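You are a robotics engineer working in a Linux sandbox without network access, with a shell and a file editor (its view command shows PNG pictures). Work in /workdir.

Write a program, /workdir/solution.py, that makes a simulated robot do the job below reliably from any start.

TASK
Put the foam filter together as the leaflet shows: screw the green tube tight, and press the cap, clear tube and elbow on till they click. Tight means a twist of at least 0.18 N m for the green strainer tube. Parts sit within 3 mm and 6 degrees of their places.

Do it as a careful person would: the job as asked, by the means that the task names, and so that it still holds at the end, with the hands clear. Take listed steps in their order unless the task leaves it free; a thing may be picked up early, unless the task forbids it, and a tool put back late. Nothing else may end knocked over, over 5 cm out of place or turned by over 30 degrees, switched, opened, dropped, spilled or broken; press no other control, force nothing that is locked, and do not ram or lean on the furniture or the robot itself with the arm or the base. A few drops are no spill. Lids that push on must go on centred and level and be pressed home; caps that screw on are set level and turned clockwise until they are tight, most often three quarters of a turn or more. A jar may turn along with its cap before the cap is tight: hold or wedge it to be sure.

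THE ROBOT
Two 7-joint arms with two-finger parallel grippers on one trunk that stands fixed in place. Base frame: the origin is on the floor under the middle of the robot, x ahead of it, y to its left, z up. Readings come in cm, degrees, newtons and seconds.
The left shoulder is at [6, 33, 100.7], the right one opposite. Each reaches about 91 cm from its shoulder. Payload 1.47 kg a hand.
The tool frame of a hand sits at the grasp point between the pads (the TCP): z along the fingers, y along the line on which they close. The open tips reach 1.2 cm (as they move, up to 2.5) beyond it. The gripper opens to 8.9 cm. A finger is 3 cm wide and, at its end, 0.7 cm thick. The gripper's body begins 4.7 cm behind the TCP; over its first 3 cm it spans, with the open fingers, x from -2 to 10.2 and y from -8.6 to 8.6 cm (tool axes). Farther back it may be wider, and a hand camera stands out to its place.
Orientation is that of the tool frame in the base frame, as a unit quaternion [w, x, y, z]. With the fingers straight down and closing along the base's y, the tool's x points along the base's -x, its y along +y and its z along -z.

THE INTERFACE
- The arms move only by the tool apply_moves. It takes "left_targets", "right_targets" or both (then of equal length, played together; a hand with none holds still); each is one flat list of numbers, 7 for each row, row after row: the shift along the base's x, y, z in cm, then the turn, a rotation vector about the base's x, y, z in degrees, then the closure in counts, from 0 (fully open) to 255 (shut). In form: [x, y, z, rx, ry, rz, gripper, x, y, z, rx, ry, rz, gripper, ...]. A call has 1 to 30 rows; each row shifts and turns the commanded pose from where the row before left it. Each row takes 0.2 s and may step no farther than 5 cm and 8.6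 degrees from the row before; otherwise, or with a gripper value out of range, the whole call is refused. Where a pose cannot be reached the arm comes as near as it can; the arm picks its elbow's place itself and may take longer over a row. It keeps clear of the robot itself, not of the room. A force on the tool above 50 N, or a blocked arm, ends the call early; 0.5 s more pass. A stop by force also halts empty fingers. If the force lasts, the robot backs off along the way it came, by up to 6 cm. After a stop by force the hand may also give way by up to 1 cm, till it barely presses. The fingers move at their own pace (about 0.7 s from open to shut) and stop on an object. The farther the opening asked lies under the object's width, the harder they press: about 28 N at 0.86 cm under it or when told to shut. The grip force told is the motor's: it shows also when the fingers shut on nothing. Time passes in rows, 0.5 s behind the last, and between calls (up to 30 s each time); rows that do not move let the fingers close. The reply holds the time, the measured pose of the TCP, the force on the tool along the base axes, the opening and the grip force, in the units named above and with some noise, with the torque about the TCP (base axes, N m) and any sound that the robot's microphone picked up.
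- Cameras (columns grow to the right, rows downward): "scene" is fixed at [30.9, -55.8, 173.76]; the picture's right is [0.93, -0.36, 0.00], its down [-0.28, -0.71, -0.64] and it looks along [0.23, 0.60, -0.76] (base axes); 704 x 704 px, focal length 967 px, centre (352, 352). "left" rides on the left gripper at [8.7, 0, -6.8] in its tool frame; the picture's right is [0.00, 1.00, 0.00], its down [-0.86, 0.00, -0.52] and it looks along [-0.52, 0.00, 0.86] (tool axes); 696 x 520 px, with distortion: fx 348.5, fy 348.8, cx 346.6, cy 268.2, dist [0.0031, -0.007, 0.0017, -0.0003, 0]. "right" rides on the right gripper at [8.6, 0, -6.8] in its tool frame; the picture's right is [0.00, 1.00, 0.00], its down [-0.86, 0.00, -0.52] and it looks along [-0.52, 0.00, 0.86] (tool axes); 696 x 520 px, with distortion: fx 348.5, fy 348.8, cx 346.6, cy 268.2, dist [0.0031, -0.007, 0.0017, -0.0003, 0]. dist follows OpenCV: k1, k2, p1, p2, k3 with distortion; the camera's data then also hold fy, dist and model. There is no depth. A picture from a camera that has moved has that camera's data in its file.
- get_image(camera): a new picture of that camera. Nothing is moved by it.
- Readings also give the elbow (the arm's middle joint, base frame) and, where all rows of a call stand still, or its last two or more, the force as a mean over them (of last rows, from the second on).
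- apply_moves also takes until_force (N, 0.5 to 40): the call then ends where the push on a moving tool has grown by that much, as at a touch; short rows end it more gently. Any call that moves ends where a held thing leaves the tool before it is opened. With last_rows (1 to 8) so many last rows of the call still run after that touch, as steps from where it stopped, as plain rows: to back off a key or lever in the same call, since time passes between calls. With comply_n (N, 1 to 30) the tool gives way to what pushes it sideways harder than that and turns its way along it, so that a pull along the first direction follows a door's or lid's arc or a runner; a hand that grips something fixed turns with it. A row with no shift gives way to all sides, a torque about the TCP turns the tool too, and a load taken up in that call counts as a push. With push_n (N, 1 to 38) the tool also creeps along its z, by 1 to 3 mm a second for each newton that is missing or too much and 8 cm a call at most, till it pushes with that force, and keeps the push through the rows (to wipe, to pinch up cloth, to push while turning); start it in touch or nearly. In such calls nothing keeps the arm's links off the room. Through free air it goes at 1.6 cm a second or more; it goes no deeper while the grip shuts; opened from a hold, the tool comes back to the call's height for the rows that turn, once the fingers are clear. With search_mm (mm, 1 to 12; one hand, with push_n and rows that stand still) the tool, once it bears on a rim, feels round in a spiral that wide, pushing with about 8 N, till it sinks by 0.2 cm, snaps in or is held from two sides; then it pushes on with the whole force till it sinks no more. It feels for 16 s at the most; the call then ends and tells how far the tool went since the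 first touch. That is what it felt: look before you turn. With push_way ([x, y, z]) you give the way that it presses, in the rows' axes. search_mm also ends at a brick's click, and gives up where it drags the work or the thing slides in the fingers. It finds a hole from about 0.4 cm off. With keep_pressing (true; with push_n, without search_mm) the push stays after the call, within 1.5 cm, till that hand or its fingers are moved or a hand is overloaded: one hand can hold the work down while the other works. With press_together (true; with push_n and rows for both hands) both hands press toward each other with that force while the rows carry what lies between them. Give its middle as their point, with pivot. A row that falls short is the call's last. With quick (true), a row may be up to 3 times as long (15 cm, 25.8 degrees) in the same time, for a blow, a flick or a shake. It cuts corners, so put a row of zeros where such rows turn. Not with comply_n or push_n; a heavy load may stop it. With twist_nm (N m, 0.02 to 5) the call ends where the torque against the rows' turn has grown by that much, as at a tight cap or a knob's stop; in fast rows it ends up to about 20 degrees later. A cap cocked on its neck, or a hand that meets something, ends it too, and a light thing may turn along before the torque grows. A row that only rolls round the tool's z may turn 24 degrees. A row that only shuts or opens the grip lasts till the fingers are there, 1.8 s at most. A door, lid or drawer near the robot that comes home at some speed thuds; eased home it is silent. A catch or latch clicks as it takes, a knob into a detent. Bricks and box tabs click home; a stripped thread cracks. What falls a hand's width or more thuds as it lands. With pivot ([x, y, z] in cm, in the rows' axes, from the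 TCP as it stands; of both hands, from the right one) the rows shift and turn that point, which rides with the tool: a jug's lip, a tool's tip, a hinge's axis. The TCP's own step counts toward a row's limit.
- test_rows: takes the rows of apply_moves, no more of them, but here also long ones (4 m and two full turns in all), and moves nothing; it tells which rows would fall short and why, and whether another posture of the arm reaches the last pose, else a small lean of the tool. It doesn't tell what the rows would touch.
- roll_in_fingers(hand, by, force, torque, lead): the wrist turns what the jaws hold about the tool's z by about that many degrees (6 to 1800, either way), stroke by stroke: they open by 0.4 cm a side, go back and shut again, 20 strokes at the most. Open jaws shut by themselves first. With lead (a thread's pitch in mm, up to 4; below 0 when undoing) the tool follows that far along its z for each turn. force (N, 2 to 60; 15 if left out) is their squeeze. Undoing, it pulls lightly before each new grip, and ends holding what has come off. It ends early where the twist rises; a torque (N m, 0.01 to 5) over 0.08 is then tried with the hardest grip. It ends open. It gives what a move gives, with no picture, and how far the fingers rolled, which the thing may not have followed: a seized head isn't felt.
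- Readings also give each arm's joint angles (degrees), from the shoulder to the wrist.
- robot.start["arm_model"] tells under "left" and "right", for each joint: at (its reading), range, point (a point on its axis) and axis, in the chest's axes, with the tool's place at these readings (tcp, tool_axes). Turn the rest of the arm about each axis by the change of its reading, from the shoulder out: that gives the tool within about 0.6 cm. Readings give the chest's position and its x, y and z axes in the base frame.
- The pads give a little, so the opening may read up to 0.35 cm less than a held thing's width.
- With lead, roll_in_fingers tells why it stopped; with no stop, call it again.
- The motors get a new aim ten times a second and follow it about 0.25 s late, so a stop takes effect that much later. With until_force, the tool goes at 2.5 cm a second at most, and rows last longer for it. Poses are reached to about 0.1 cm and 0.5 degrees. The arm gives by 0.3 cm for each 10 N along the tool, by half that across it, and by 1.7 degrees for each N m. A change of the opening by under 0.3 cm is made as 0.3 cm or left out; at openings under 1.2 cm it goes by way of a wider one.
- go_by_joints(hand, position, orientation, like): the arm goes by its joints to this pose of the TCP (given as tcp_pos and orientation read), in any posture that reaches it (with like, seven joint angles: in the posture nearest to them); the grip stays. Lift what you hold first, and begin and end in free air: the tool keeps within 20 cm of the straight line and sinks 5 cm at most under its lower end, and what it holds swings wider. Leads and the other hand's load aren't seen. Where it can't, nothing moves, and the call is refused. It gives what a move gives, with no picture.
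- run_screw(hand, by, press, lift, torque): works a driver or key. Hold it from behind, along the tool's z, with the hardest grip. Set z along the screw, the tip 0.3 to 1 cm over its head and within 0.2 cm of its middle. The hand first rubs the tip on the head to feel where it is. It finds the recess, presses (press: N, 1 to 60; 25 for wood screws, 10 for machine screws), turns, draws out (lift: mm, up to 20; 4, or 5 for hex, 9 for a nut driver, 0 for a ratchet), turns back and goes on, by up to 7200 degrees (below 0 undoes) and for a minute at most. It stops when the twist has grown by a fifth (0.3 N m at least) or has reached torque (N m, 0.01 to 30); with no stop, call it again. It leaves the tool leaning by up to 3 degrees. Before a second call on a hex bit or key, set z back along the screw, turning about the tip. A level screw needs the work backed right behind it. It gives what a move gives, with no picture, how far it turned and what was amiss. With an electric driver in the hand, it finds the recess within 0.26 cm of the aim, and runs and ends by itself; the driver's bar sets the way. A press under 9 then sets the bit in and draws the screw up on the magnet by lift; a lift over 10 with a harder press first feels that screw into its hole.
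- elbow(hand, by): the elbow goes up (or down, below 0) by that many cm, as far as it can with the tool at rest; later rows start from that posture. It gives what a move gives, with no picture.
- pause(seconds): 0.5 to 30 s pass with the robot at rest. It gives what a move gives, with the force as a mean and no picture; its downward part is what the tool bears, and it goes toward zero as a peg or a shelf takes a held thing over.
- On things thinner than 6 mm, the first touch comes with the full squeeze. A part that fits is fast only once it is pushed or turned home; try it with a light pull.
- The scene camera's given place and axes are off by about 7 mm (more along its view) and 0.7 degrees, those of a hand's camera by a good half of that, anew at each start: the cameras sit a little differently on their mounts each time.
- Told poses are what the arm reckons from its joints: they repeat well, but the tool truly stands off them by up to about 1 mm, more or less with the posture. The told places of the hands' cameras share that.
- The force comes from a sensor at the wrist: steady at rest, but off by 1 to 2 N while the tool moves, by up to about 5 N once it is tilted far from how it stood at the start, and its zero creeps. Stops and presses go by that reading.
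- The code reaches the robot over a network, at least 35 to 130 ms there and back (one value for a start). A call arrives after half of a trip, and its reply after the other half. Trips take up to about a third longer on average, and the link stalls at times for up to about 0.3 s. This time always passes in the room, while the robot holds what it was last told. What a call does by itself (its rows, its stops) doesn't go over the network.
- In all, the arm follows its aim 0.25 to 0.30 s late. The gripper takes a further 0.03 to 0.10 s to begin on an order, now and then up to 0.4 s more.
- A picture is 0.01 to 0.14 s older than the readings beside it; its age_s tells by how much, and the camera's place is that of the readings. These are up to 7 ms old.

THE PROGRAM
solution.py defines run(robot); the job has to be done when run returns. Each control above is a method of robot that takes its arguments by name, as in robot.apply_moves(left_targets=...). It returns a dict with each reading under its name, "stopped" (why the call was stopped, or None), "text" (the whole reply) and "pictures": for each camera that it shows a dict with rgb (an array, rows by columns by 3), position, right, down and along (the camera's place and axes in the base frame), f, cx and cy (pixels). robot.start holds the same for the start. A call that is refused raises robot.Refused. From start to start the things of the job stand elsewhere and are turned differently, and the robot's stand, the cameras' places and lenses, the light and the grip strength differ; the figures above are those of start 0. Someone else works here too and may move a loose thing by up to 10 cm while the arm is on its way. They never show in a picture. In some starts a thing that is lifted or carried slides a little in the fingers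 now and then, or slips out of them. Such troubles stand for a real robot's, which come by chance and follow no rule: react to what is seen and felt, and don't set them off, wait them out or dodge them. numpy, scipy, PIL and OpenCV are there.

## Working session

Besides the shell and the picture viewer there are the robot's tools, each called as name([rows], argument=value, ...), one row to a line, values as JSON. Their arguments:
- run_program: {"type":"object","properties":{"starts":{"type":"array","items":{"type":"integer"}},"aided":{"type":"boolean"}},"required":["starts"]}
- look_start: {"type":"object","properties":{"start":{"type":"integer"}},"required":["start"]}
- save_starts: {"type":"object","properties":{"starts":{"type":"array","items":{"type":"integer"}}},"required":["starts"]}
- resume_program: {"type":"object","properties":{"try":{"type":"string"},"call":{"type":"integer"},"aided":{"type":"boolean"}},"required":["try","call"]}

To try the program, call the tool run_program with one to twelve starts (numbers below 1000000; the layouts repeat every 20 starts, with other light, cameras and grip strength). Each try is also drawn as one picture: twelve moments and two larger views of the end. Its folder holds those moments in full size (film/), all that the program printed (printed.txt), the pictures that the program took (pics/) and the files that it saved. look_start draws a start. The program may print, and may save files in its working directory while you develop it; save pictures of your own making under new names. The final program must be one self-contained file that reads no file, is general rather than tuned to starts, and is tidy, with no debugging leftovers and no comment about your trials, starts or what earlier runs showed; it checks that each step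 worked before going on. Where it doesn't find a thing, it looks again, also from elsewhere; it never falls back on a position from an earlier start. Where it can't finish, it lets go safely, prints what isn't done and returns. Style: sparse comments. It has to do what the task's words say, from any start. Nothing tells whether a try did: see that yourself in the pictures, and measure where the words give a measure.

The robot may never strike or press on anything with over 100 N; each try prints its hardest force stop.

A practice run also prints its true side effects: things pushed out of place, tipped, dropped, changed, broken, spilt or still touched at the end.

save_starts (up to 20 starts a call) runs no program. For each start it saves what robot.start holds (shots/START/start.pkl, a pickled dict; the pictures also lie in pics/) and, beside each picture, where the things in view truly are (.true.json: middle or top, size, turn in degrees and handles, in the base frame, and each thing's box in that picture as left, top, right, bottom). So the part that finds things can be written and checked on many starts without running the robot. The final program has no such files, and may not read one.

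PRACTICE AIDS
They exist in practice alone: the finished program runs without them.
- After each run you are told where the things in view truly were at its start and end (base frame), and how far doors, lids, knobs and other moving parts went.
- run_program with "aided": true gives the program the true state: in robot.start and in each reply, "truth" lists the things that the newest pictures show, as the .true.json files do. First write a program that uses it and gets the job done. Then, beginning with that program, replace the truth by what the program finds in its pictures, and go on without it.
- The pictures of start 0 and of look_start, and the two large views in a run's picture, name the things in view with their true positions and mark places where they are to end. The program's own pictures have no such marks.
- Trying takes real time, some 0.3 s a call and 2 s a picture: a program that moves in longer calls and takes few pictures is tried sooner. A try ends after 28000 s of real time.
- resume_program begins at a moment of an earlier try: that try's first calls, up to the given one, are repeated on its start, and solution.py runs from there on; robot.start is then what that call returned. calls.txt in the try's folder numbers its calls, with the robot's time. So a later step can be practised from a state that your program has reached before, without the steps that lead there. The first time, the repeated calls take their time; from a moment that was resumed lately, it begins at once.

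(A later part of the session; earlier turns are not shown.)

run_program(starts=[21,22,23,25,27,29,31,32,34,36], aided=true)

```text
start 21: the program ran to its end; ended at 460 s after 287 calls; force stops 0; side effects: none; picture: runs/012_start21/film.png
truly, at the start (base frame, cm): weighted filter foot middle [59.8, 5.7, 77.9], turned 152.0 degrees; ceramic bead cartridge middle [59.3, 35.9, 76.7], turned -76.0 degrees; coarse black foam ring middle [51.7, 23.3, 76.5], turned -76.0 degrees; medium blue foam ring middle [49.2, 33.4, 76.3], turned -76.0 degrees; fine yellow foam ring middle [61.8, 25.8, 76.2], turned -76.0 degrees; blue air stone middle [51.1, -19.4, 76.9], turned -88.0 degrees; green strainer tube middle [56.4, -13.7, 79.1], turned -88.0 degrees; black filter cap middle [44.9, -14.2, 76.6], turned -88.0 degrees; clear lift tube middle [56.8, -25.2, 78.4], turned -88.0 degrees; black outlet elbow middle [46.0, -25.6, 77.2], turned 2.0 degrees; fittings tray middle [50.6, -19.5, 75.7], turned -88.0 degrees; foam tray middle [55.5, 29.6, 75.6], turned -76.0 degrees; on/off key middle [70.3, -33.7, 77.7], slid to -0.0 (shut 0.0, open 0.2); tare key middle [69.4, -36.5, 77.7], slid to -0.0 (shut 0.0, open 0.2)
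truly, at the end (base frame, cm): weighted filter foot middle [59.7, 5.4, 77.9], turned 142.0 degrees; ceramic bead cartridge middle [59.8, 5.4, 78.3], turned -114.0 degrees; coarse black foam ring middle [59.7, 5.3, 81.5], turned -80.0 degrees; medium blue foam ring middle [59.7, 5.4, 83.5], turned -107.0 degrees; fine yellow foam ring middle [59.7, 5.4, 85.2], turned -100.0 degrees; blue air stone middle [59.7, 5.4, 84.7], turned -80.0 degrees; green strainer tube middle [59.7, 5.4, 83.3], turned -89.0 degrees; black filter cap middle [59.7, 5.4, 87.3], turned 34.0 degrees; clear lift tube middle [56.8, -25.2, 78.4], turned -88.0 degrees; black outlet elbow middle [46.0, -25.6, 77.2], turned 2.0 degrees; foam tray middle [55.5, 29.6, 75.6], turned -76.0 degrees; fittings tray middle [50.6, -19.5, 75.7], turned -88.0 degrees; tare key middle [69.4, -36.5, 77.7], slid to -0.0 (shut 0.0, open 0.2); on/off key middle [70.3, -33.7, 77.7], slid to -0.0 (shut 0.0, open 0.2); digital scale middle [77.1, -33.5, 76.9], turned -109.0 degrees; foam filter leaflet middle [81.0, 15.5, 88.3], turned -90.0 degrees
truly, parts that move: on/off key slides from 0 (shut) to 2 (open) mm: -0 at the start, -0 to -0 on the way, -0 at the end; tare key slides from 0 (shut) to 2 (open) mm: -0 at the start, -0 to -0 on the way, -0 at the end; right near flap turns from 90 (shut) to 0 (open) degrees: 0.1 at the start, 0.1 to 0.1 on the way, 0.1 at the end; tape roll turns from 0 (shut) to 360 (open) degrees: 0 at the start, 0 to 0 on the way, 0 at the end
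Not done: the right arm fell short

start 22: the program ran to its end; ended at 548 s after 366 calls; force stops 0; side effects: none; picture: runs/012_start22/film.png
truly, at the start (base frame, cm): weighted filter foot middle [76.5, -0.4, 77.9], turned -106.0 degrees; ceramic bead cartridge middle [75.6, 32.6, 76.7], turned -87.0 degrees; coarse black foam ring middle [65.7, 21.7, 76.5], turned -87.0 degrees; medium blue foam ring middle [65.2, 32.1, 76.3], turned -87.0 degrees; fine yellow foam ring middle [76.1, 22.2, 76.2], turned -87.0 degrees; blue air stone middle [67.2, -25.1, 76.9], turned -91.0 degrees; green strainer tube middle [72.8, -19.7, 79.1], turned -91.0 degrees; black filter cap middle [61.3, -19.5, 76.6], turned -91.0 degrees; clear lift tube middle [72.6, -31.2, 78.4], turned -91.0 degrees; black outlet elbow middle [61.8, -31.0, 77.2], turned -1.0 degrees
truly, at the end (base frame, cm): weighted filter foot middle [76.5, -0.4, 77.9], turned -110.0 degrees; ceramic bead cartridge middle [76.5, -0.4, 78.3], turned -116.0 degrees; coarse black foam ring middle [76.5, -0.4, 81.5], turned -102.0 degrees; medium blue foam ring middle [76.5, -0.4, 83.5], turned -108.0 degrees; fine yellow foam ring middle [76.5, -0.4, 85.2], turned -103.0 degrees; blue air stone middle [76.4, -0.4, 84.7], turned -77.0 degrees; green strainer tube middle [76.5, -0.4, 83.3], turned -87.0 degrees; black filter cap middle [76.5, -0.4, 87.3], turned 25.0 degrees; clear lift tube middle [76.5, -0.4, 90.5], turned -68.0 degrees; black outlet elbow middle [77.1, -0.1, 94.3], turned 22.0 degrees; fittings tray middle [66.7, -25.1, 75.7], turned -91.0 degrees; foam tray middle [70.7, 27.2, 75.6], turned -87.0 degrees; tare key middle [84.4, -36.5, 77.7], slid to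 -0.0 (shut 0.0, open 0.2); on/off key middle [85.3, -33.7, 77.7], slid to -0.0 (shut 0.0, open 0.2)
truly, parts that move: tare key slides from 0 (shut) to 2 (open) mm: -0 at the start, -0 to -0 on the way, -0 at the end; on/off key slides from 0 (shut) to 2 (open) mm: -0 at the start, -0 to -0 on the way, -0 at the end; tape roll turns from 0 (shut) to 360 (open) degrees: 0 at the start, 0 to 0 on the way, 0 at the end
The filter is put together.

start 23: the program crashed; ended at 98 s after 62 calls; force stops 0; side effects: none; picture: runs/012_start23/film.png
truly, at the start (base frame, cm): weighted filter foot middle [55.6, 15.2, 77.9], turned 127.0 degrees; ceramic bead cartridge middle [56.9, 43.5, 76.7], turned -88.0 degrees; coarse black foam ring middle [46.9, 32.7, 76.5], turned -88.0 degrees; medium blue foam ring middle [46.5, 43.1, 76.3], turned -88.0 degrees; fine yellow foam ring middle [57.3, 33.1, 76.2], turned -88.0 degrees; blue air stone middle [52.3, -15.1, 76.9], turned -90.0 degrees; green strainer tube middle [57.8, -9.7, 79.1], turned -90.0 degrees; black filter cap middle [46.3, -9.6, 76.6], turned -90.0 degrees; clear lift tube middle [57.8, -21.2, 78.4], turned -90.0 degrees; black outlet elbow middle [47.0, -21.1, 77.2], turned 0.0 degrees; foam tray middle [51.9, 38.1, 75.6], turned -88.0 degrees; fittings tray middle [51.8, -15.1, 75.7], turned -90.0 degrees; on/off key middle [70.3, -23.7, 77.7], slid to -0.0 (shut 0.0, open 0.2); tare key middle [69.4, -26.5, 77.7], slid to -0.0 (shut 0.0, open 0.2); foam filter leaflet middle [79.1, 26.5, 88.3], turned -87.0 degrees; digital scale middle [77.1, -23.5, 76.9], turned -108.0 degrees
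truly, at the end (base frame, cm): weighted filter foot middle [55.6, 15.2, 77.9], turned 127.0 degrees; ceramic bead cartridge middle [55.7, 15.1, 78.3], turned -119.0 degrees; coarse black foam ring middle [46.9, 32.7, 76.5], turned -88.0 degrees; medium blue foam ring middle [46.5, 43.1, 76.3], turned -88.0 degrees; fine yellow foam ring middle [57.3, 33.1, 76.2], turned -88.0 degrees; blue air stone middle [52.3, -15.1, 76.9], turned -90.0 degrees; green strainer tube middle [55.6, 15.2, 83.7], turned -71.0 degrees; black filter cap middle [46.3, -9.6, 76.6], turned -90.0 degrees; clear lift tube middle [57.7, -21.2, 78.4], turned -90.0 degrees; black outlet elbow middle [47.0, -21.1, 77.2], turned 0.0 degrees; foam filter leaflet middle [79.1, 26.5, 88.3], turned -87.0 degrees; foam tray middle [51.9, 38.1, 75.6], turned -88.0 degrees; tare key middle [69.4, -26.5, 77.7], slid to -0.0 (shut 0.0, open 0.2); fittings tray middle [51.8, -15.1, 75.7], turned -90.0 degrees; on/off key middle [70.3, -23.7, 77.7], slid to -0.0 (shut 0.0, open 0.2); digital scale middle [77.1, -23.5, 76.9], turned -108.0 degrees
truly, parts that move: on/off key slides from 0 (shut) to 2 (open) mm: -0 at the start, -0 to -0 on the way, -0 at the end; tare key slides from 0 (shut) to 2 (open) mm: -0 at the start, -0 to -0 on the way, -0 at the end
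Not done: the left arm fell short
Traceback (most recent call last):
  File "solution.py", line 1275, in run
    try: _run(_Robot(robot))
         ~~~~^^^^^^^^^^^^^^^
  File "solution.py", line 1175, in run
    job.park(hand)
    ~~~~~~~~^^^^^^
  File "solution.py", line 763, in park
    self.travel(hand, hand.overlook())
    ~~~~~~~~~~~^^^^^^^^^^^^^^^^^^^^^^^
  File "solution.py", line 758, in travel
    if not hand.go(*corners, goal, pace=3 if hand.load else 4):
           ~~~~~~~^^^^^^^^^^^^^^^^^^^^^^^^^^^^^^^^^^^^^^^^^^^^
  File "solution.py", line 590, in go
    return self.follow(stages, **how)
           ~~~~~~~~~~~^^^^^^^^^^^^^^^
  File "solution.py", line 580, in follow
    raise Trouble(f'the {self.side} arm fell short')
<run_path>.Trouble: the left arm fell short

start 25: the program ran to its end; ended at 69 s after 31 calls; force stops 0; side effects: none; picture: runs/012_start25/film.png
truly, at the start (base frame, cm): weighted filter foot middle [76.5, 6.1, 77.9], turned -70.0 degrees; ceramic bead cartridge middle [71.1, 34.7, 76.7], turned -78.0 degrees; coarse black foam ring middle [63.0, 22.4, 76.5], turned -78.0 degrees; medium blue foam ring middle [60.9, 32.6, 76.3], turned -78.0 degrees; fine yellow foam ring middle [73.2, 24.5, 76.2], turned -78.0 degrees; blue air stone middle [66.1, -26.0, 76.9], turned -95.0 degrees; green strainer tube middle [72.0, -21.0, 79.1], turned -95.0 degrees; black filter cap middle [60.6, -20.0, 76.6], turned -95.0 degrees; clear lift tube middle [71.0, -32.5, 78.4], turned -95.0 degrees; black outlet elbow middle [60.3, -31.5, 77.2], turned -5.0 degrees; fittings tray middle [65.6, -26.0, 75.7], turned -95.0 degrees
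truly, at the end (base frame, cm): weighted filter foot middle [76.5, 6.1, 77.9], turned -70.0 degrees; ceramic bead cartridge middle [71.1, 34.7, 76.7], turned -78.0 degrees; coarse black foam ring middle [63.0, 22.4, 76.5], turned -78.0 degrees; medium blue foam ring middle [60.9, 32.6, 76.3], turned -78.0 degrees; fine yellow foam ring middle [73.2, 24.5, 76.2], turned -78.0 degrees; blue air stone middle [66.1, -26.0, 76.9], turned -95.0 degrees; green strainer tube middle [72.0, -21.0, 79.1], turned -95.0 degrees; black filter cap middle [60.6, -20.0, 76.6], turned -95.0 degrees; clear lift tube middle [71.0, -32.5, 78.4], turned -95.0 degrees; black outlet elbow middle [60.3, -31.5, 77.2], turned -5.0 degrees; fittings tray middle [65.6, -26.0, 75.7], turned -95.0 degrees; foam tray middle [67.0, 28.6, 75.6], turned -78.0 degrees; tare key middle [84.4, -36.5, 77.7], slid to -0.0 (shut 0.0, open 0.2); on/off key middle [85.3, -33.7, 77.7], slid to -0.0 (shut 0.0, open 0.2)
truly, parts that move: tare key slides from 0 (shut) to 2 (open) mm: -0 at the start, -0 to -0 on the way, -0 at the end; on/off key slides from 0 (shut) to 2 (open) mm: -0 at the start, -0 to -0 on the way, -0 at the end
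Not done: the cartridge is nowhere to be seen

start 27: the program ran to its end; ended at 755 s after 618 calls; force stops 0; side effects: none; picture: runs/012_start27/film.png
truly, at the start (base frame, cm): weighted filter foot middle [60.1, 18.4, 77.9], turned 96.0 degrees; ceramic bead cartridge middle [61.4, 44.0, 76.7], turned -83.0 degrees; coarse black foam ring middle [52.4, 32.3, 76.5], turned -83.0 degrees; medium blue foam ring middle [51.0, 42.6, 76.3], turned -83.0 degrees; fine yellow foam ring middle [62.7, 33.7, 76.2], turned -83.0 degrees; blue air stone middle [56.9, -6.8, 76.9], turned -89.0 degrees; green strainer tube middle [62.3, -1.3, 79.1], turned -89.0 degrees; black filter cap middle [50.8, -1.4, 76.6], turned -89.0 degrees; clear lift tube middle [62.4, -12.8, 78.4], turned -89.0 degrees; black outlet elbow middle [51.6, -12.9, 77.2], turned 1.0 degrees; fittings tray middle [56.4, -6.9, 75.7], turned -89.0 degrees; foam tray middle [56.9, 38.1, 75.6], turned -83.0 degrees; on/off key middle [75.3, -23.7, 77.7], slid to -0.0 (shut 0.0, open 0.2); tare key middle [74.4, -26.5, 77.7], slid to -0.0 (shut 0.0, open 0.2)
truly, at the end (base frame, cm): weighted filter foot middle [59.8, 18.5, 77.9], turned 122.0 degrees; ceramic bead cartridge middle [59.9, 18.6, 78.3], turned -83.0 degrees; coarse black foam ring middle [52.4, 32.3, 76.5], turned -83.0 degrees; fine yellow foam ring middle [62.7, 33.7, 76.2], turned -83.0 degrees; blue air stone middle [56.9, -6.8, 76.9], turned -89.0 degrees; green strainer tube middle [59.8, 18.5, 83.3], turned -52.0 degrees; black filter cap middle [50.8, -1.4, 76.6], turned -89.0 degrees; clear lift tube middle [62.4, -12.8, 78.4], turned -89.0 degrees; black outlet elbow middle [51.6, -12.9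, 77.2], turned 1.0 degrees; foam tray middle [56.9, 38.1, 75.6], turned -83.0 degrees; tare key middle [74.4, -26.5, 77.7], slid to -0.0 (shut 0.0, open 0.2); foam filter leaflet middle [82.1, 26.3, 88.3], turned -94.0 degrees; on/off key middle [75.3, -23.7, 77.7], slid to -0.0 (shut 0.0, open 0.2); fittings tray middle [56.4, -6.9, 75.7], turned -89.0 degrees; digital scale middle [82.1, -23.5, 76.9], turned -108.0 degrees
truly, parts that move: on/off key slides from 0 (shut) to 2 (open) mm: -0 at the start, -0 to -0 on the way, -0 at the end; tare key slides from 0 (shut) to 2 (open) mm: -0 at the start, -0 to -0 on the way, -0 at the end; tape roll turns from 0 (shut) to 360 (open) degrees: 0 at the start, 0 to 0 on the way, 0 at the end
Not done: the green tube does not get tight

start 29: the program crashed; ended at 96 s after 55 calls; force stops 0; side effects: filter beads is still touched; picture: runs/012_start29/film.png
truly, at the start (base frame, cm): weighted filter foot middle [57.3, -8.2, 77.9], turned -162.0 degrees; ceramic bead cartridge middle [59.2, 23.4, 76.7], turned -75.0 degrees; coarse black foam ring middle [51.8, 10.7, 76.5], turned -75.0 degrees; medium blue foam ring middle [49.1, 20.8, 76.3], turned -75.0 degrees; fine yellow foam ring middle [61.8, 13.3, 76.2], turned -75.0 degrees; blue air stone middle [51.7, -34.5, 76.9], turned -93.0 degrees; green strainer tube middle [57.5, -29.3, 79.1], turned -93.0 degrees; black filter cap middle [46.0, -28.8, 76.6], turned -93.0 degrees; clear lift tube middle [56.9, -40.8, 78.4], turned -93.0 degrees; black outlet elbow middle [46.2, -40.3, 77.2], turned -3.0 degrees; fittings tray middle [51.2, -34.5, 75.7], turned -93.0 degrees; foam tray middle [55.5, 17.0, 75.6], turned -75.0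 degrees
truly, at the end (base frame, cm): weighted filter foot middle [57.3, -8.2, 77.9], turned -162.0 degrees; ceramic bead cartridge middle [51.0, 33.0, 104.9], turned 0.0 degrees; coarse black foam ring middle [51.8, 10.7, 76.5], turned -75.0 degrees; medium blue foam ring middle [49.1, 20.8, 76.3], turned -75.0 degrees; fine yellow foam ring middle [61.8, 13.3, 76.2], turned -75.0 degrees; blue air stone middle [51.7, -34.5, 76.9], turned -93.0 degrees; green strainer tube middle [57.5, -29.3, 79.1], turned -93.0 degrees; black filter cap middle [46.0, -28.8, 76.6], turned -93.0 degrees; clear lift tube middle [56.9, -40.8, 78.4], turned -93.0 degrees; black outlet elbow middle [46.2, -40.3, 77.2], turned -3.0 degrees; fittings tray middle [51.2, -34.5, 75.7], turned -93.0 degrees; foam tray middle [55.5, 17.0, 75.6], turned -75.0 degrees; on/off key middle [70.3, -43.7, 77.7], slid to -0.0 (shut 0.0, open 0.2); tare key middle [69.4, -46.5, 77.7], slid to -0.0 (shut 0.0, open 0.2); digital scale middle [77.1, -43.5, 76.9], turned -109.0 degrees; tape dispenser middle [81.9, 34.1, 77.7], turned -79.0 degrees
truly, parts that move: box near wall turns from 0 (shut) to 90 (open) degrees: -0 at the start, -0 to -0 on the way, -0 at the end; tape roll turns from 0 (shut) to 360 (open) degrees: 0 at the start, 0 to 0 on the way, 0 at the end; on/off key slides from 0 (shut) to 2 (open) mm: -0 at the start, -0 to -0 on the way, -0 at the end; tare key slides from 0 (shut) to 2 (open) mm: -0 at the start, -0 to -0 on the way, -0 at the end
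Not done: the left arm fell short
Traceback (most recent call last):
  File "solution.py", line 1275, in run
    try: _run(_Robot(robot))
         ~~~~^^^^^^^^^^^^^^^
  File "solution.py", line 1175, in run
    job.park(hand)
    ~~~~~~~~^^^^^^
  File "solution.py", line 765, in park
    hand.untwist()
    ~~~~~~~~~~~~^^
  File "solution.py", line 1239, in g
    try: r = f(*a, **kw)
             ~^^^^^^^^^^
  File "solution.py", line 644, in untwist
    self.read(self.robot.go_by_joints(hand=self.side, position=tcp.tolist(), orientation=quaternion.tolist(),
              ~~~~~~~~~~~~~~~~~~~~~~~^^^^^^^^^^^^^^^^^^^^^^^^^^^^^^^^^^^^^^^^^^^^^^^^^^^^^^^^^^^^^^^^^^^^^^^^
  File "solution.py", line 1207, in call
    o = getattr(s.r, k)(**kw); _D.calls += 1
Refused: it found no way there; nothing moved

start 31: the program ran to its end; ended at 599 s after 375 calls; force stops 0; side effects: none; picture: runs/012_start31/film.png
truly, at the start (base frame, cm): weighted filter foot middle [62.2, 21.2, 77.9], turned 82.0 degrees; ceramic bead cartridge middle [60.7, 47.9, 76.7], turned -90.0 degrees; coarse black foam ring middle [50.2, 37.5, 76.5], turned -90.0 degrees; medium blue foam ring middle [50.3, 47.9, 76.3], turned -90.0 degrees; fine yellow foam ring middle [60.6, 37.5, 76.2], turned -90.0 degrees; blue air stone middle [55.8, -13.0, 76.9], turned -88.0 degrees; green strainer tube middle [61.2, -7.3, 79.1], turned -88.0 degrees; black filter cap middle [49.7, -7.7, 76.6], turned -88.0 degrees; clear lift tube middle [61.5, -18.8, 78.4], turned -88.0 degrees; black outlet elbow middle [50.7, -19.1, 77.2], turned 2.0 degrees; foam tray middle [55.5, 42.7, 75.6], turned -90.0 degrees; fittings tray middle [55.3, -13.0, 75.7], turned -88.0 degrees; twisted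 tape scrap middle [71.5, 61.8, 75.3], turned -112.0 degrees; tape strip middle [82.8, 53.3, 80.1], turned -79.0 degrees; foam filter leaflet middle [84.1, 26.9, 88.3], turned -91.0 degrees; right near flap middle [87.0, 63.6, 95.0], turned to 0.1 degrees (shut 90.0, open 0.0)
truly, at the end (base frame, cm): weighted filter foot middle [62.3, 21.2, 77.9], turned 75.0 degrees; fine yellow foam ring middle [62.3, 21.1, 85.2], turned -113.0 degrees; black filter cap middle [62.3, 21.2, 87.3], turned 35.0 degrees; clear lift tube middle [62.3, 21.2, 90.5], turned -57.0 degrees; black outlet elbow middle [62.9, 21.6, 94.3], turned 34.0 degrees; foam tray middle [55.5, 42.7, 75.6], turned -90.0 degrees; fittings tray middle [55.4, -13.0, 75.7], turned -88.0 degrees; tare key middle [74.4, -26.5, 77.7], slid to -0.0 (shut 0.0, open 0.2); on/off key middle [75.3, -23.7, 77.7], slid to -0.0 (shut 0.0, open 0.2); foam filter leaflet middle [84.1, 26.9, 88.3], turned -91.0 degrees; digital scale middle [82.1, -23.5, 76.9], turned -108.0 degrees
truly, parts that move: right near flap turns from 90 (shut) to 0 (open) degrees: 0.1 at the start, 0.1 to 0.1 on the way, 0.1 at the end; tare key slides from 0 (shut) to 2 (open) mm: -0 at the start, -0 to -0 on the way, -0 at the end; on/off key slides from 0 (shut) to 2 (open) mm: -0 at the start, -0 to -0 on the way, -0 at the end; right lower flap turns from 90 (shut) to 0 (open) degrees: 0 at the start, 0 to 0 on the way, 0 at the end
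The filter is put together.

start 32: the program ran to its end; ended at 119 s after 74 calls; force stops 0; side effects: none; picture: runs/012_start32/film.png
truly, at the start (base frame, cm): weighted filter foot middle [53.4, 10.2, 77.9], turned 153.0 degrees; ceramic bead cartridge middle [53.1, 37.5, 76.7], turned -88.0 degrees; coarse black foam ring middle [43.1, 26.7, 76.5], turned -88.0 degrees; medium blue foam ring middle [42.7, 37.1, 76.3], turned -88.0 degrees; fine yellow foam ring middle [53.5, 27.1, 76.2], turned -88.0 degrees; blue air stone middle [47.2, -21.9, 76.9], turned -88.0 degrees; green strainer tube middle [52.5, -16.3, 79.1], turned -88.0 degrees; black filter cap middle [41.0, -16.6, 76.6], turned -88.0 degrees; clear lift tube middle [52.8, -27.8, 78.4], turned -88.0 degrees; black outlet elbow middle [42.1, -28.1, 77.2], turned 2.0 degrees; fittings tray middle [46.7, -21.9, 75.7], turned -88.0 degrees; foam tray middle [48.1, 32.1, 75.6], turned -88.0 degrees; on/off key middle [65.3, -33.7, 77.7], slid to -0.0 (shut 0.0, open 0.2); tare key middle [64.4, -36.5, 77.7], slid to -0.0 (shut 0.0, open 0.2); digital scale middle [72.1, -33.5, 76.9], turned -109.0 degrees; foam filter leaflet middle [76.0, 15.5, 88.3], turned -90.0 degrees
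truly, at the end (base frame, cm): weighted filter foot middle [53.4, 10.1, 77.9], turned 153.0 degrees; ceramic bead cartridge middle [53.4, 10.0, 78.3], turned -119.0 degrees; coarse black foam ring middle [43.1, 26.7, 76.5], turned -88.0 degrees; medium blue foam ring middle [42.7, 37.1, 76.3], turned -88.0 degrees; fine yellow foam ring middle [53.5, 27.1, 76.2], turned -88.0 degrees; blue air stone middle [47.2, -21.9, 76.9], turned -88.0 degrees; green strainer tube middle [53.4, 10.1, 83.7], turned -65.0 degrees; black filter cap middle [41.0, -16.6, 76.6], turned -88.0 degrees; clear lift tube middle [52.8, -27.8, 78.4], turned -88.0 degrees; black outlet elbow middle [42.1, -28.1, 77.2], turned 2.0 degrees; foam tray middle [48.1, 32.1, 75.6], turned -88.0 degrees; tare key middle [64.4, -36.5, 77.7], slid to -0.0 (shut 0.0, open 0.2); on/off key middle [65.3, -33.7, 77.7], slid to -0.0 (shut 0.0, open 0.2); fittings tray middle [46.7, -21.9, 75.7], turned -88.0 degrees; tape strip middle [72.8, 43.3, 80.1], turned -79.0 degrees; digital scale middle [72.1, -33.5, 76.9], turned -109.0 degrees
truly, parts that move: on/off key slides from 0 (shut) to 2 (open) mm: -0 at the start, -0 to -0 on the way, -0 at the end; tare key slides from 0 (shut) to 2 (open) mm: -0 at the start, -0 to -0 on the way, -0 at the end; tape roll turns from 0 (shut) to 360 (open) degrees: 0 at the start, 0 to 0 on the way, 0 at the end
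Not done: the left arm fell short

start 34: the program ran to its end; ended at 173 s after 103 calls; force stops 0; side effects: none; picture: runs/012_start34/film.png
truly, at the start (base frame, cm): weighted filter foot middle [50.4, -4.2, 77.9], turned 125.0 degrees; ceramic bead cartridge middle [51.0, 25.5, 76.7], turned -87.0 degrees; coarse black foam ring middle [41.2, 14.5, 76.5], turned -87.0 degrees; medium blue foam ring middle [40.7, 24.9, 76.3], turned -87.0 degrees; fine yellow foam ring middle [51.6, 15.1, 76.2], turned -87.0 degrees; blue air stone middle [46.5, -30.4, 76.9], turned -91.0 degrees; green strainer tube middle [52.1, -25.0, 79.1], turned -91.0 degrees; black filter cap middle [40.6, -24.8, 76.6], turned -91.0 degrees; clear lift tube middle [51.9, -36.5, 78.4], turned -91.0 degrees; black outlet elbow middle [41.1, -36.3, 77.2], turned -1.0 degrees; foam tray middle [46.1, 20.0, 75.6], turned -87.0 degrees; fittings tray middle [46.0, -30.4, 75.7], turned -91.0 degrees; foam filter leaflet middle [73.9, 6.7, 88.3], turned -90.0 degrees; on/off key middle [65.3, -43.7, 77.7], slid to -0.0 (shut 0.0, open 0.2); tare key middle [64.4, -46.5, 77.7], slid to -0.0 (shut 0.0, open 0.2); twisted tape scrap middle [61.5, 41.8, 75.3], turned -112.0 degrees
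truly, at the end (base frame, cm): weighted filter foot middle [50.4, -4.2, 77.9], turned 125.0 degrees; ceramic bead cartridge middle [50.3, -4.3, 78.3], turned -141.0 degrees; coarse black foam ring middle [41.2, 14.5, 76.5], turned -87.0 degrees; medium blue foam ring middle [40.7, 24.9, 76.3], turned -87.0 degrees; blue air stone middle [46.5, -30.4, 76.9], turned -91.0 degrees; green strainer tube middle [50.4, -4.2, 83.7], turned -78.0 degrees; black filter cap middle [40.6, -24.8, 76.6], turned -91.0 degrees; clear lift tube middle [51.9, -36.5, 78.4], turned -91.0 degrees; black outlet elbow middle [41.1, -36.3, 77.2], turned -1.0 degrees; right near flap middle [77.0, 43.6, 95.0], turned to 0.1 degrees (shut 90.0, open 0.0); fittings tray middle [46.0, -30.4, 75.7], turned -91.0 degrees; box near wall middle [76.9, 50.8, 95.0], turned to -0.0 degrees (shut 0.0, open 90.0); on/off key middle [65.3, -43.7, 77.7], slid to -0.0 (shut 0.0, open 0.2); twisted tape scrap middle [61.5, 41.8, 75.3], turned -112.0 degrees; right lower flap middle [81.6, 43.6, 94.7], turned to 0.0 degrees (shut 90.0, open 0.0); tare key middle [64.4, -46.5, 77.7], slid to -0.0 (shut 0.0, open 0.2)
truly, parts that move: on/off key slides from 0 (shut) to 2 (open) mm: -0 at the start, -0 to -0 on the way, -0 at the end; tare key slides from 0 (shut) to 2 (open) mm: -0 at the start, -0 to -0 on the way, -0 at the end; right near flap turns from 90 (shut) to 0 (open) degrees: 0.1 at the start, 0.1 to 0.1 on the way, 0.1 at the end; box near wall turns from 0 (shut) to 90 (open) degrees: -0 at the start, -0 to -0 on the way, -0 at the end; right lower flap turns from 90 (shut) to 0 (open) degrees: 0 at the start, 0 to 0 on the way, 0 at the end; tape roll turns from 0 (shut) to 360 (open) degrees: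 0 at the start, 0 to 0 on the way, 0 at the end
Not done: the right arm fell short

start 36: the program ran to its end; ended at 584 s after 391 calls; force stops 0; side effects: none; picture: runs/012_start36/film.png
truly, at the start (base frame, cm): weighted filter foot middle [52.5, 4.6, 77.9], turned 136.0 degrees; ceramic bead cartridge middle [52.6, 31.3, 76.7], turned -97.0 degrees; coarse black foam ring middle [40.9, 22.3, 76.5], turned -97.0 degrees; medium blue foam ring middle [42.2, 32.6, 76.3], turned -97.0 degrees; fine yellow foam ring middle [51.3, 20.9, 76.2], turned -97.0 degrees; blue air stone middle [46.8, -23.5, 76.9], turned -88.0 degrees; green strainer tube middle [52.1, -17.9, 79.1], turned -88.0 degrees; black filter cap middle [40.6, -18.2, 76.6], turned -88.0 degrees; clear lift tube middle [52.5, -29.4, 78.4], turned -88.0 degrees; black outlet elbow middle [41.7, -29.7, 77.2], turned 2.0 degrees; fittings tray middle [46.3, -23.5, 75.7], turned -88.0 degrees; foam tray middle [46.8, 26.8, 75.6], turned -97.0 degrees; on/off key middle [65.3, -33.7, 77.7], slid to -0.0 (shut 0.0, open 0.2); tare key middle [64.4, -36.5, 77.7], slid to -0.0 (shut 0.0, open 0.2); digital scale middle [72.1, -33.5, 76.9], turned -109.0 degrees
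truly, at the end (base frame, cm): weighted filter foot middle [52.5, 4.7, 77.9], turned 124.0 degrees; ceramic bead cartridge middle [52.4, 4.6, 78.3], turned -93.0 degrees; coarse black foam ring middle [52.5, 4.6, 81.5], turned -110.0 degrees; medium blue foam ring middle [52.5, 4.7, 83.5], turned -132.0 degrees; fine yellow foam ring middle [52.5, 4.7, 85.2], turned -110.0 degrees; blue air stone middle [52.4, 4.7, 84.7], turned -62.0 degrees; green strainer tube middle [52.5, 4.7, 83.3], turned -85.0 degrees; black filter cap middle [52.5, 4.7, 87.3], turned 41.0 degrees; clear lift tube middle [52.5, 4.7, 90.5], turned -37.0 degrees; black outlet elbow middle [53.0, 5.1, 94.3], turned 40.0 degrees; tare key middle [64.4, -36.5, 77.7], slid to -0.0 (shut 0.0, open 0.2); on/off key middle [65.3, -33.7, 77.7], slid to -0.0 (shut 0.0, open 0.2); foam tray middle [46.8, 26.8, 75.6], turned -97.0 degrees; fittings tray middle [46.4, -23.5, 75.7], turned -88.0 degrees; digital scale middle [72.1, -33.5, 76.9], turned -109.0 degrees; foam filter leaflet middle [76.0, 15.5, 88.3], turned -90.0 degrees
truly, parts that move: on/off key slides from 0 (shut) to 2 (open) mm: -0 at the start, -0 to -0 on the way, -0 at the end; tare key slides from 0 (shut) to 2 (open) mm: -0 at the start, -0 to -0 on the way, -0 at the end; right near flap turns from 90 (shut) to 0 (open) degrees: 0.1 at the start, 0.1 to 0.1 on the way, 0.1 at the end; tape roll turns from 0 (shut) to 360 (open) degrees: 0 at the start, 0 to 0 on the way, 0 at the end
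The filter is put together.
```

```bash
cd /workdir; for s in 21 23 29 32 34; do echo "== $s"; grep -v '  \. ' runs/012_start$s/log.txt | grep -B4 -m1 TROUBLE | cut -c1-250; done; grep -h "TEXT" runs/012_start*/log.txt | grep -v "force on the tool\|snap\|torque grew\|held thing" | cut -c12-250 | sed 's/^ *//' | sort | uniq -c | sort -rn | head; echo; grep "!!" runs/012_start*/log.txt | cut -c10-190
```

```text
== 21
  448 c282  fit (clear tube)
  448 c282   pick (clear tube)
  448 c282    plan  -> (right 8.70 40 35.51)  
  453 c285    TEXT right hand out of reach, approached as far as the arm can: row 2 (row 2: joint 5, 7 at its end (1 is at the shoulder); short by 3.3 cm and 1.0 degrees)
  453 c285    TROUBLE in pick the right arm fell short
== 23
   96 c60   inspect  -> (<green tube [55.61 15.15 80.  ] t0.2 ERR [ 0.01 -0.05  0.  ] T0> (v19 v20))  
   96 c60   screw (green tube)
   96 c60    sweep_round  -> (left 40 -69.83 30.17)  
   97 c61    TEXT left hand out of reach, approached as far as the arm can: row 1 (row 1: the arm can't take that pose from this posture; short by 0.2 cm and 5.0 degrees)
   97 c61    TROUBLE in screw the left arm fell short
== 29
   88 c50   put_on (left cartridge)
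   90 c52    match (v22) (<cartridge [52.52 -4.14 83.52] t0.2 ERR [ 0.02 -0.04  0.02] T0> R[0.83 0.64 0.41])
   90 c52    find_stack  -> True (<foot [57.33 -8.23 75.  ] t0.0 ERR [ 0.03 -0.03  0.  ] T0>) 
   92 c53    TEXT left hand out of reach, approached as far as the arm can: row 3 (row 3: joint 1 at its end (1 is at the shoulder); short by 1.1 cm and 0.0 degrees)
   92 c53    TROUBLE in put_on the left arm fell short
== 32
  115 c72   inspect  -> (<green tube [53.45 10.1  80.03] t0.1 ERR [0.05 0.   0.03] T0> (v21 v22))  
  115 c72   screw (green tube)
  115 c72    sweep_round  -> (left 40 -75.78 24.22)  
  117 c73    TEXT left hand out of reach, approached as far as the arm can: row 1 (row 1: the arm can't take that pose from this posture; short by 0.1 cm and 6.0 degrees)
  117 c73    TROUBLE in screw the left arm fell short
== 34
  168 c101   inspect  -> (<green tube [50.52 -4.18 80.02] t0.1 ERR [0.12 0.02 0.02] T0> (v35 v36))  
  168 c101   screw (green tube)
  168 c101    sweep_round  -> (right 40 -17.10 82.90)  
  169 c102    TEXT right hand out of reach, approached as far as the arm can: row 1 (row 1: the arm can't take that pose from this posture; short by 0.2 cm and 5.0 degrees)
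  169 c102    TROUBLE in screw the right arm fell short
      1 TEXT right hand out of reach, approached as far as the arm can: row 2 (row 2: joint 5, 7 at its end (1 is at the shoulder); short by 3.3 cm and 1.0 degrees)
      1 TEXT right hand out of reach, approached as far as the arm can: row 1 (row 1: the arm can't take that pose from this posture; short by 0.2 cm and 5.0 degrees)
      1 TEXT left hand out of reach, approached as far as the arm can: row 3 (row 3: joint 1 at its end (1 is at the shoulder); short by 1.1 cm and 0.0 degrees)
      1 TEXT left hand out of reach, approached as far as the arm can: row 1 (row 1: the arm can't take that pose from this posture; short by 2.2 cm and 2.0 degrees)
      1 TEXT left hand out of reach, approached as far as the arm can: row 1 (row 1: the arm can't take that pose from this posture; short by 0.2 cm and 5.0 degrees)
      1 TEXT left hand out of reach, approached as far as the arm can: row 1 (row 1: the arm can't take that pose from this posture; short by 0.1 cm and 6.0 degrees)

start21/log.txt:  233 c122    !! MOVED foot [59.8, 5.7, 77.9] [59.7, 5.4, 77.9] [75.0, 80.8] tilt 0 yaw 152.0 142.0
start23/log.txt:   81 c47    !! SLID green tube tool [ 0.04 -0.26  0.03] world [ 0.2   0.16 -0.  ] tilt 0 1 gap 2.41 25.5
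start29/log.txt:   42 c16    !! MOVED cartridge [59.2, 23.4, 76.7] [55.3, 18.3, 76.7] [75.4, 78.0] tilt 0 yaw -75.0 -81.0
start29/log.txt:   43 c18    !! MOVED cartridge [55.3, 18.3, 76.7] [54.0, 16.5, 76.7] [75.4, 78.0] tilt 0 yaw -81.0 -80.0
start36/log.txt:   41 c16    !! MOVED cartridge [52.6, 31.3, 76.7] [50.0, 27.8, 76.7] [75.4, 78.0] tilt 0 yaw -97.0 -96.0
```

```bash
cd /workdir && ls && wc -l src/* dev/* && cat build.sh && cat src/a_geo.py
```

```text
__pycache__
build.sh
dev
pics
runs
shots
solution.py
src
start0
  180 src/a_geo.py
  303 src/b_vis.py
  178 src/c_arm.py
  514 src/d_job.py
  156 dev/base.py
   17 dev/crop.py
   82 dev/dims.py
   52 dev/fitdims.py
  102 dev/hooks.py
   55 dev/mock.py
   19 dev/mont.py
   48 dev/off.py
   44 dev/vis0.py
 1750 total
#!/bin/sh
cd /workdir
if [ "$1" = dev ]; then cat src/[a-z]_*.py dev/hooks.py $2 > solution.py; else cat src/[a-z]_*.py > solution.py; fi
python3 -m py_compile solution.py && wc -l solution.py
"""Builds the foam filter. All lengths are in cm, angles in degrees, forces in N."""
from collections import namedtuple

import cv2
import numpy as np
from scipy.ndimage import gaussian_filter1d, median_filter
from scipy.spatial.distance import cdist
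from scipy.spatial.transform import Rotation

UP = np.array([0., 0., 1.])
BENCH, TRAY, TRAY_RIM = 75.0, 75.4, 76.5
SHOULDER = {'left': np.array([6., 33., 100.7]), 'right': np.array([6., -33., 100.7])}
WIDEST = 8.9
CAMERA, SIGHT = np.array([8.7, 0., -6.8]), np.array([-0.52, 0., 0.86])


def turn(vector):
    return Rotation.from_rotvec(np.radians(np.asarray(vector, float))).as_matrix()


def turn_vector(matrix):
    return np.degrees(Rotation.from_matrix(matrix).as_rotvec())


def spin(angle):
    return turn([0, 0, angle])


def unit(v):
    return v / np.maximum(np.linalg.norm(v, axis=-1, keepdims=True), 1e-9)


def bearing(v):
    return np.degrees(np.arctan2(v[1], v[0]))


def wrap(angle):
    return (angle + 180) % 360 - 180


def leaning(heading, lean):
    """Tool axes with the fingers leaning towards the heading and the camera on top."""
    return spin(heading) @ turn([0, -lean, 0]) @ np.diag([1., -1., -1.])


def finger_tip(gap):
    """How far the tips reach beyond the TCP; they swing on an arc."""
    return np.sqrt(5.5 ** 2 - (gap / 2 - 0.9) ** 2) - 3.0


def finger_corner(gap):
    """The lowest edge of the leaning fingers, in tool axes."""
    return np.array([-1.5, 0., finger_tip(gap)])


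# ---------------------------------------------------------------- shapes

def on_axis(place):
    return np.array(place, float) if np.ndim(place) else place * UP


def pipe(radius, start, end, bore=0., wall=True):
    return radius, on_axis(start), on_axis(end), bore, wall


def circle(radius, centre, axis=UP, count=None):
    """Rows of a point on the circle and the tangent there."""
    count = count or int(14 + 8 * radius)
    a = (np.arange(count)[:, None] + 0.5) * 2 * np.pi / count
    across = np.cross([0, 1, 0], axis)
    out = np.cos(a) * across + np.sin(a) * np.cross(axis, across)
    return np.hstack([on_axis(centre) + radius * out, np.cross(axis, out)])


class Shape:
    """A part as pipes and rims, with sample points on its walls, skin and inside."""

    def __init__(self, tint, pipes, rims, opaque=True):
        self.tint, self.opaque = tint, opaque
        self.rims = np.vstack([circle(*rim) for rim in rims])
        self.radii, self.starts, ends, self.bores, _ = (np.array(column) for column in zip(*pipes))
        self.axes, self.lengths = unit(ends - self.starts), np.linalg.norm(ends - self.starts, axis=1)
        walls, core, skin = [], [], []
        for (radius, start, _, bore, wall), axis, length in zip(pipes, self.axes, self.lengths):
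            if wall:
                count = int(length / 0.4) + 1
                centres = start + (np.arange(count)[:, None] + 0.5) * length / count * axis
                walls += [[*c, *axis, radius] for c in centres]
                inner = (radius + bore) / 2 if bore else 0.65 * radius
                core += [circle(inner, c, axis, int(4 + 3 * radius)) for c in centres[::3]]
                skin += [circle(radius, start + s * axis, axis, int(6 + 4 * radius))
                         for s in np.linspace(0, length, int(length) + 2)]
        self.walls, self.core, self.skin = np.array(walls), np.vstack(core)[:, :3], np.vstack(skin)[:, :3]
        self.height, self.radius = self.skin[:, 2].max(), self.radii[0]
        self.round = not ends[:, :2].any()

    def hides(self, points, eye, slack=0.04):
        """Which points have some of this shape between them and the eye."""
        ray = unit(eye - points)[:, None]
        rel = points[:, None] - self.starts
        z, dz = (rel * self.axes).sum(2), (ray * self.axes).sum(2)
        a = np.maximum(1 - dz ** 2, 1e-9)
        b, c = (rel * ray).sum(2) - z * dz, (rel ** 2).sum(2) - z ** 2
        dz = np.where(abs(dz) < 1e-6, 1e-6, dz)

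        def within(radius):
            root = np.sqrt(np.maximum(b ** 2 - a * (c - radius ** 2), 0))
            return (-b - root) / a, (-b + root) / a

        ends = (slack / 2 - z) / dz, (self.lengths - slack / 2 - z) / dz
        near, far = within(self.radii - slack)
        near = np.maximum(np.maximum(near, np.minimum(*ends)), 0)
        far = np.minimum(far, np.maximum(*ends))
        bore_near, bore_far = within(self.bores + slack)
        return ((near < far) & ((near < bore_near) | (far > bore_far))).any(1)


def tube(tint, radius, height, bore, **more):
    rims = [(r, z) for r in (radius, bore) for z in (0, height)]
    return Shape(tint, [pipe(radius, 0, height, bore)], rims, **more)


def foam(tint, height):
    rims = [(r, z) for r, edge in ((2.79, 0.03), (1.4, 0), (1.245, 0.14)) for z in (edge, height - edge)]
    return Shape(tint, [pipe(2.79, 0.03, height - 0.03, 1.4), pipe(1.6, 0.14, height - 0.14, 1.245, wall=False)], rims)


def elbow():
    bend = [(1.2 - 1.2 * np.cos(a), 0, 1.57 + 1.2 * np.sin(a)) for a in np.radians([0, 22, 45, 68, 90])]
    line = [1.25, *bend, (2.6, 0, 2.77)]
    return Shape('dark', [pipe(1.18, 0, 1.25)] + [pipe(0.9, a, b) for a, b in zip(line, line[1:])],
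                 [(1.18, 0), (1.18, 1.25), (0.9, line[1]), (0.9, line[-1], np.array([1., 0, 0]))])


SHAPES = {
    'foot': Shape('grey', [pipe(5.31, 0, 0.85), pipe(2.4, 0.85, 1.6, wall=False), pipe(1.055, 1.95, 4.35),
                           pipe(0.88, 4.35, 4.55, wall=False), pipe(0.49, 4.55, 5.7)],
                  [(5.31, 0), (5.31, 0.85), (1.055, 1.95), (1.055, 4.35), (0.49, 4.55), (0.49, 5.7)]),
    'cartridge': tube('beads', 2.8, 2.58, 1.12),
    'green tube': Shape('green', [pipe(1.9, 0, 0.68), pipe(1.185, 0.68, 7.35, 0.815)],
                        [(1.9, 0), (1.9, 0.68), (1.185, 7.35), (0.815, 7.35)]),
    'black ring': foam('dark', 2.2),
    'blue ring': foam('blue', 1.8),
    'yellow ring': foam('yellow', 1.6),
    'air stone': Shape('blue', [pipe(0.72, 0.08, 2.88)], [(0.72, 0.08), (0.72, 2.88)]),
    'cap': Shape('dark', [pipe(2.29, 0, 1.18), pipe(2.1, 1.18, 1.4, wall=False), pipe(0.68, 1.4, 2.32)],
                 [(2.29, 0), (2.29, 1.18), (0.68, 1.4), (0.68, 2.32)]),
    'clear tube': tube('grey', 0.89, 6, 0.71, opaque=False),
    'elbow': elbow(),
}


class Body:
    """A part somewhere: the middle of its underside and its axes."""

    def __init__(self, name, place, axes=np.eye(3), squash=np.eye(3)):
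        self.name, self.shape = name, SHAPES[name]
        self.place, self.axes, self.squash = np.array(place, float), np.array(axes), squash

    def moved(self, shift=(0, 0, 0), rotation=np.eye(3), about=None):
        about = self.place if about is None else about
        return Body(self.name, about + rotation @ (self.place - about) + shift, rotation @ self.axes, self.squash)

    def world(self, points):
        return self.place + points @ (self.axes @ self.squash).T

    def local(self, points):
        return (points - self.place) @ np.linalg.inv(self.axes @ self.squash).T

    def middle(self):
        return self.world(self.shape.height / 2 * UP)

    def skin(self):
        return self.world(self.shape.skin)

    def tilt(self):
        return np.degrees(np.arccos(np.clip(self.axes[2, 2], -1, 1)))

    def heading(self):
        return bearing(self.axes[:, 0])
```

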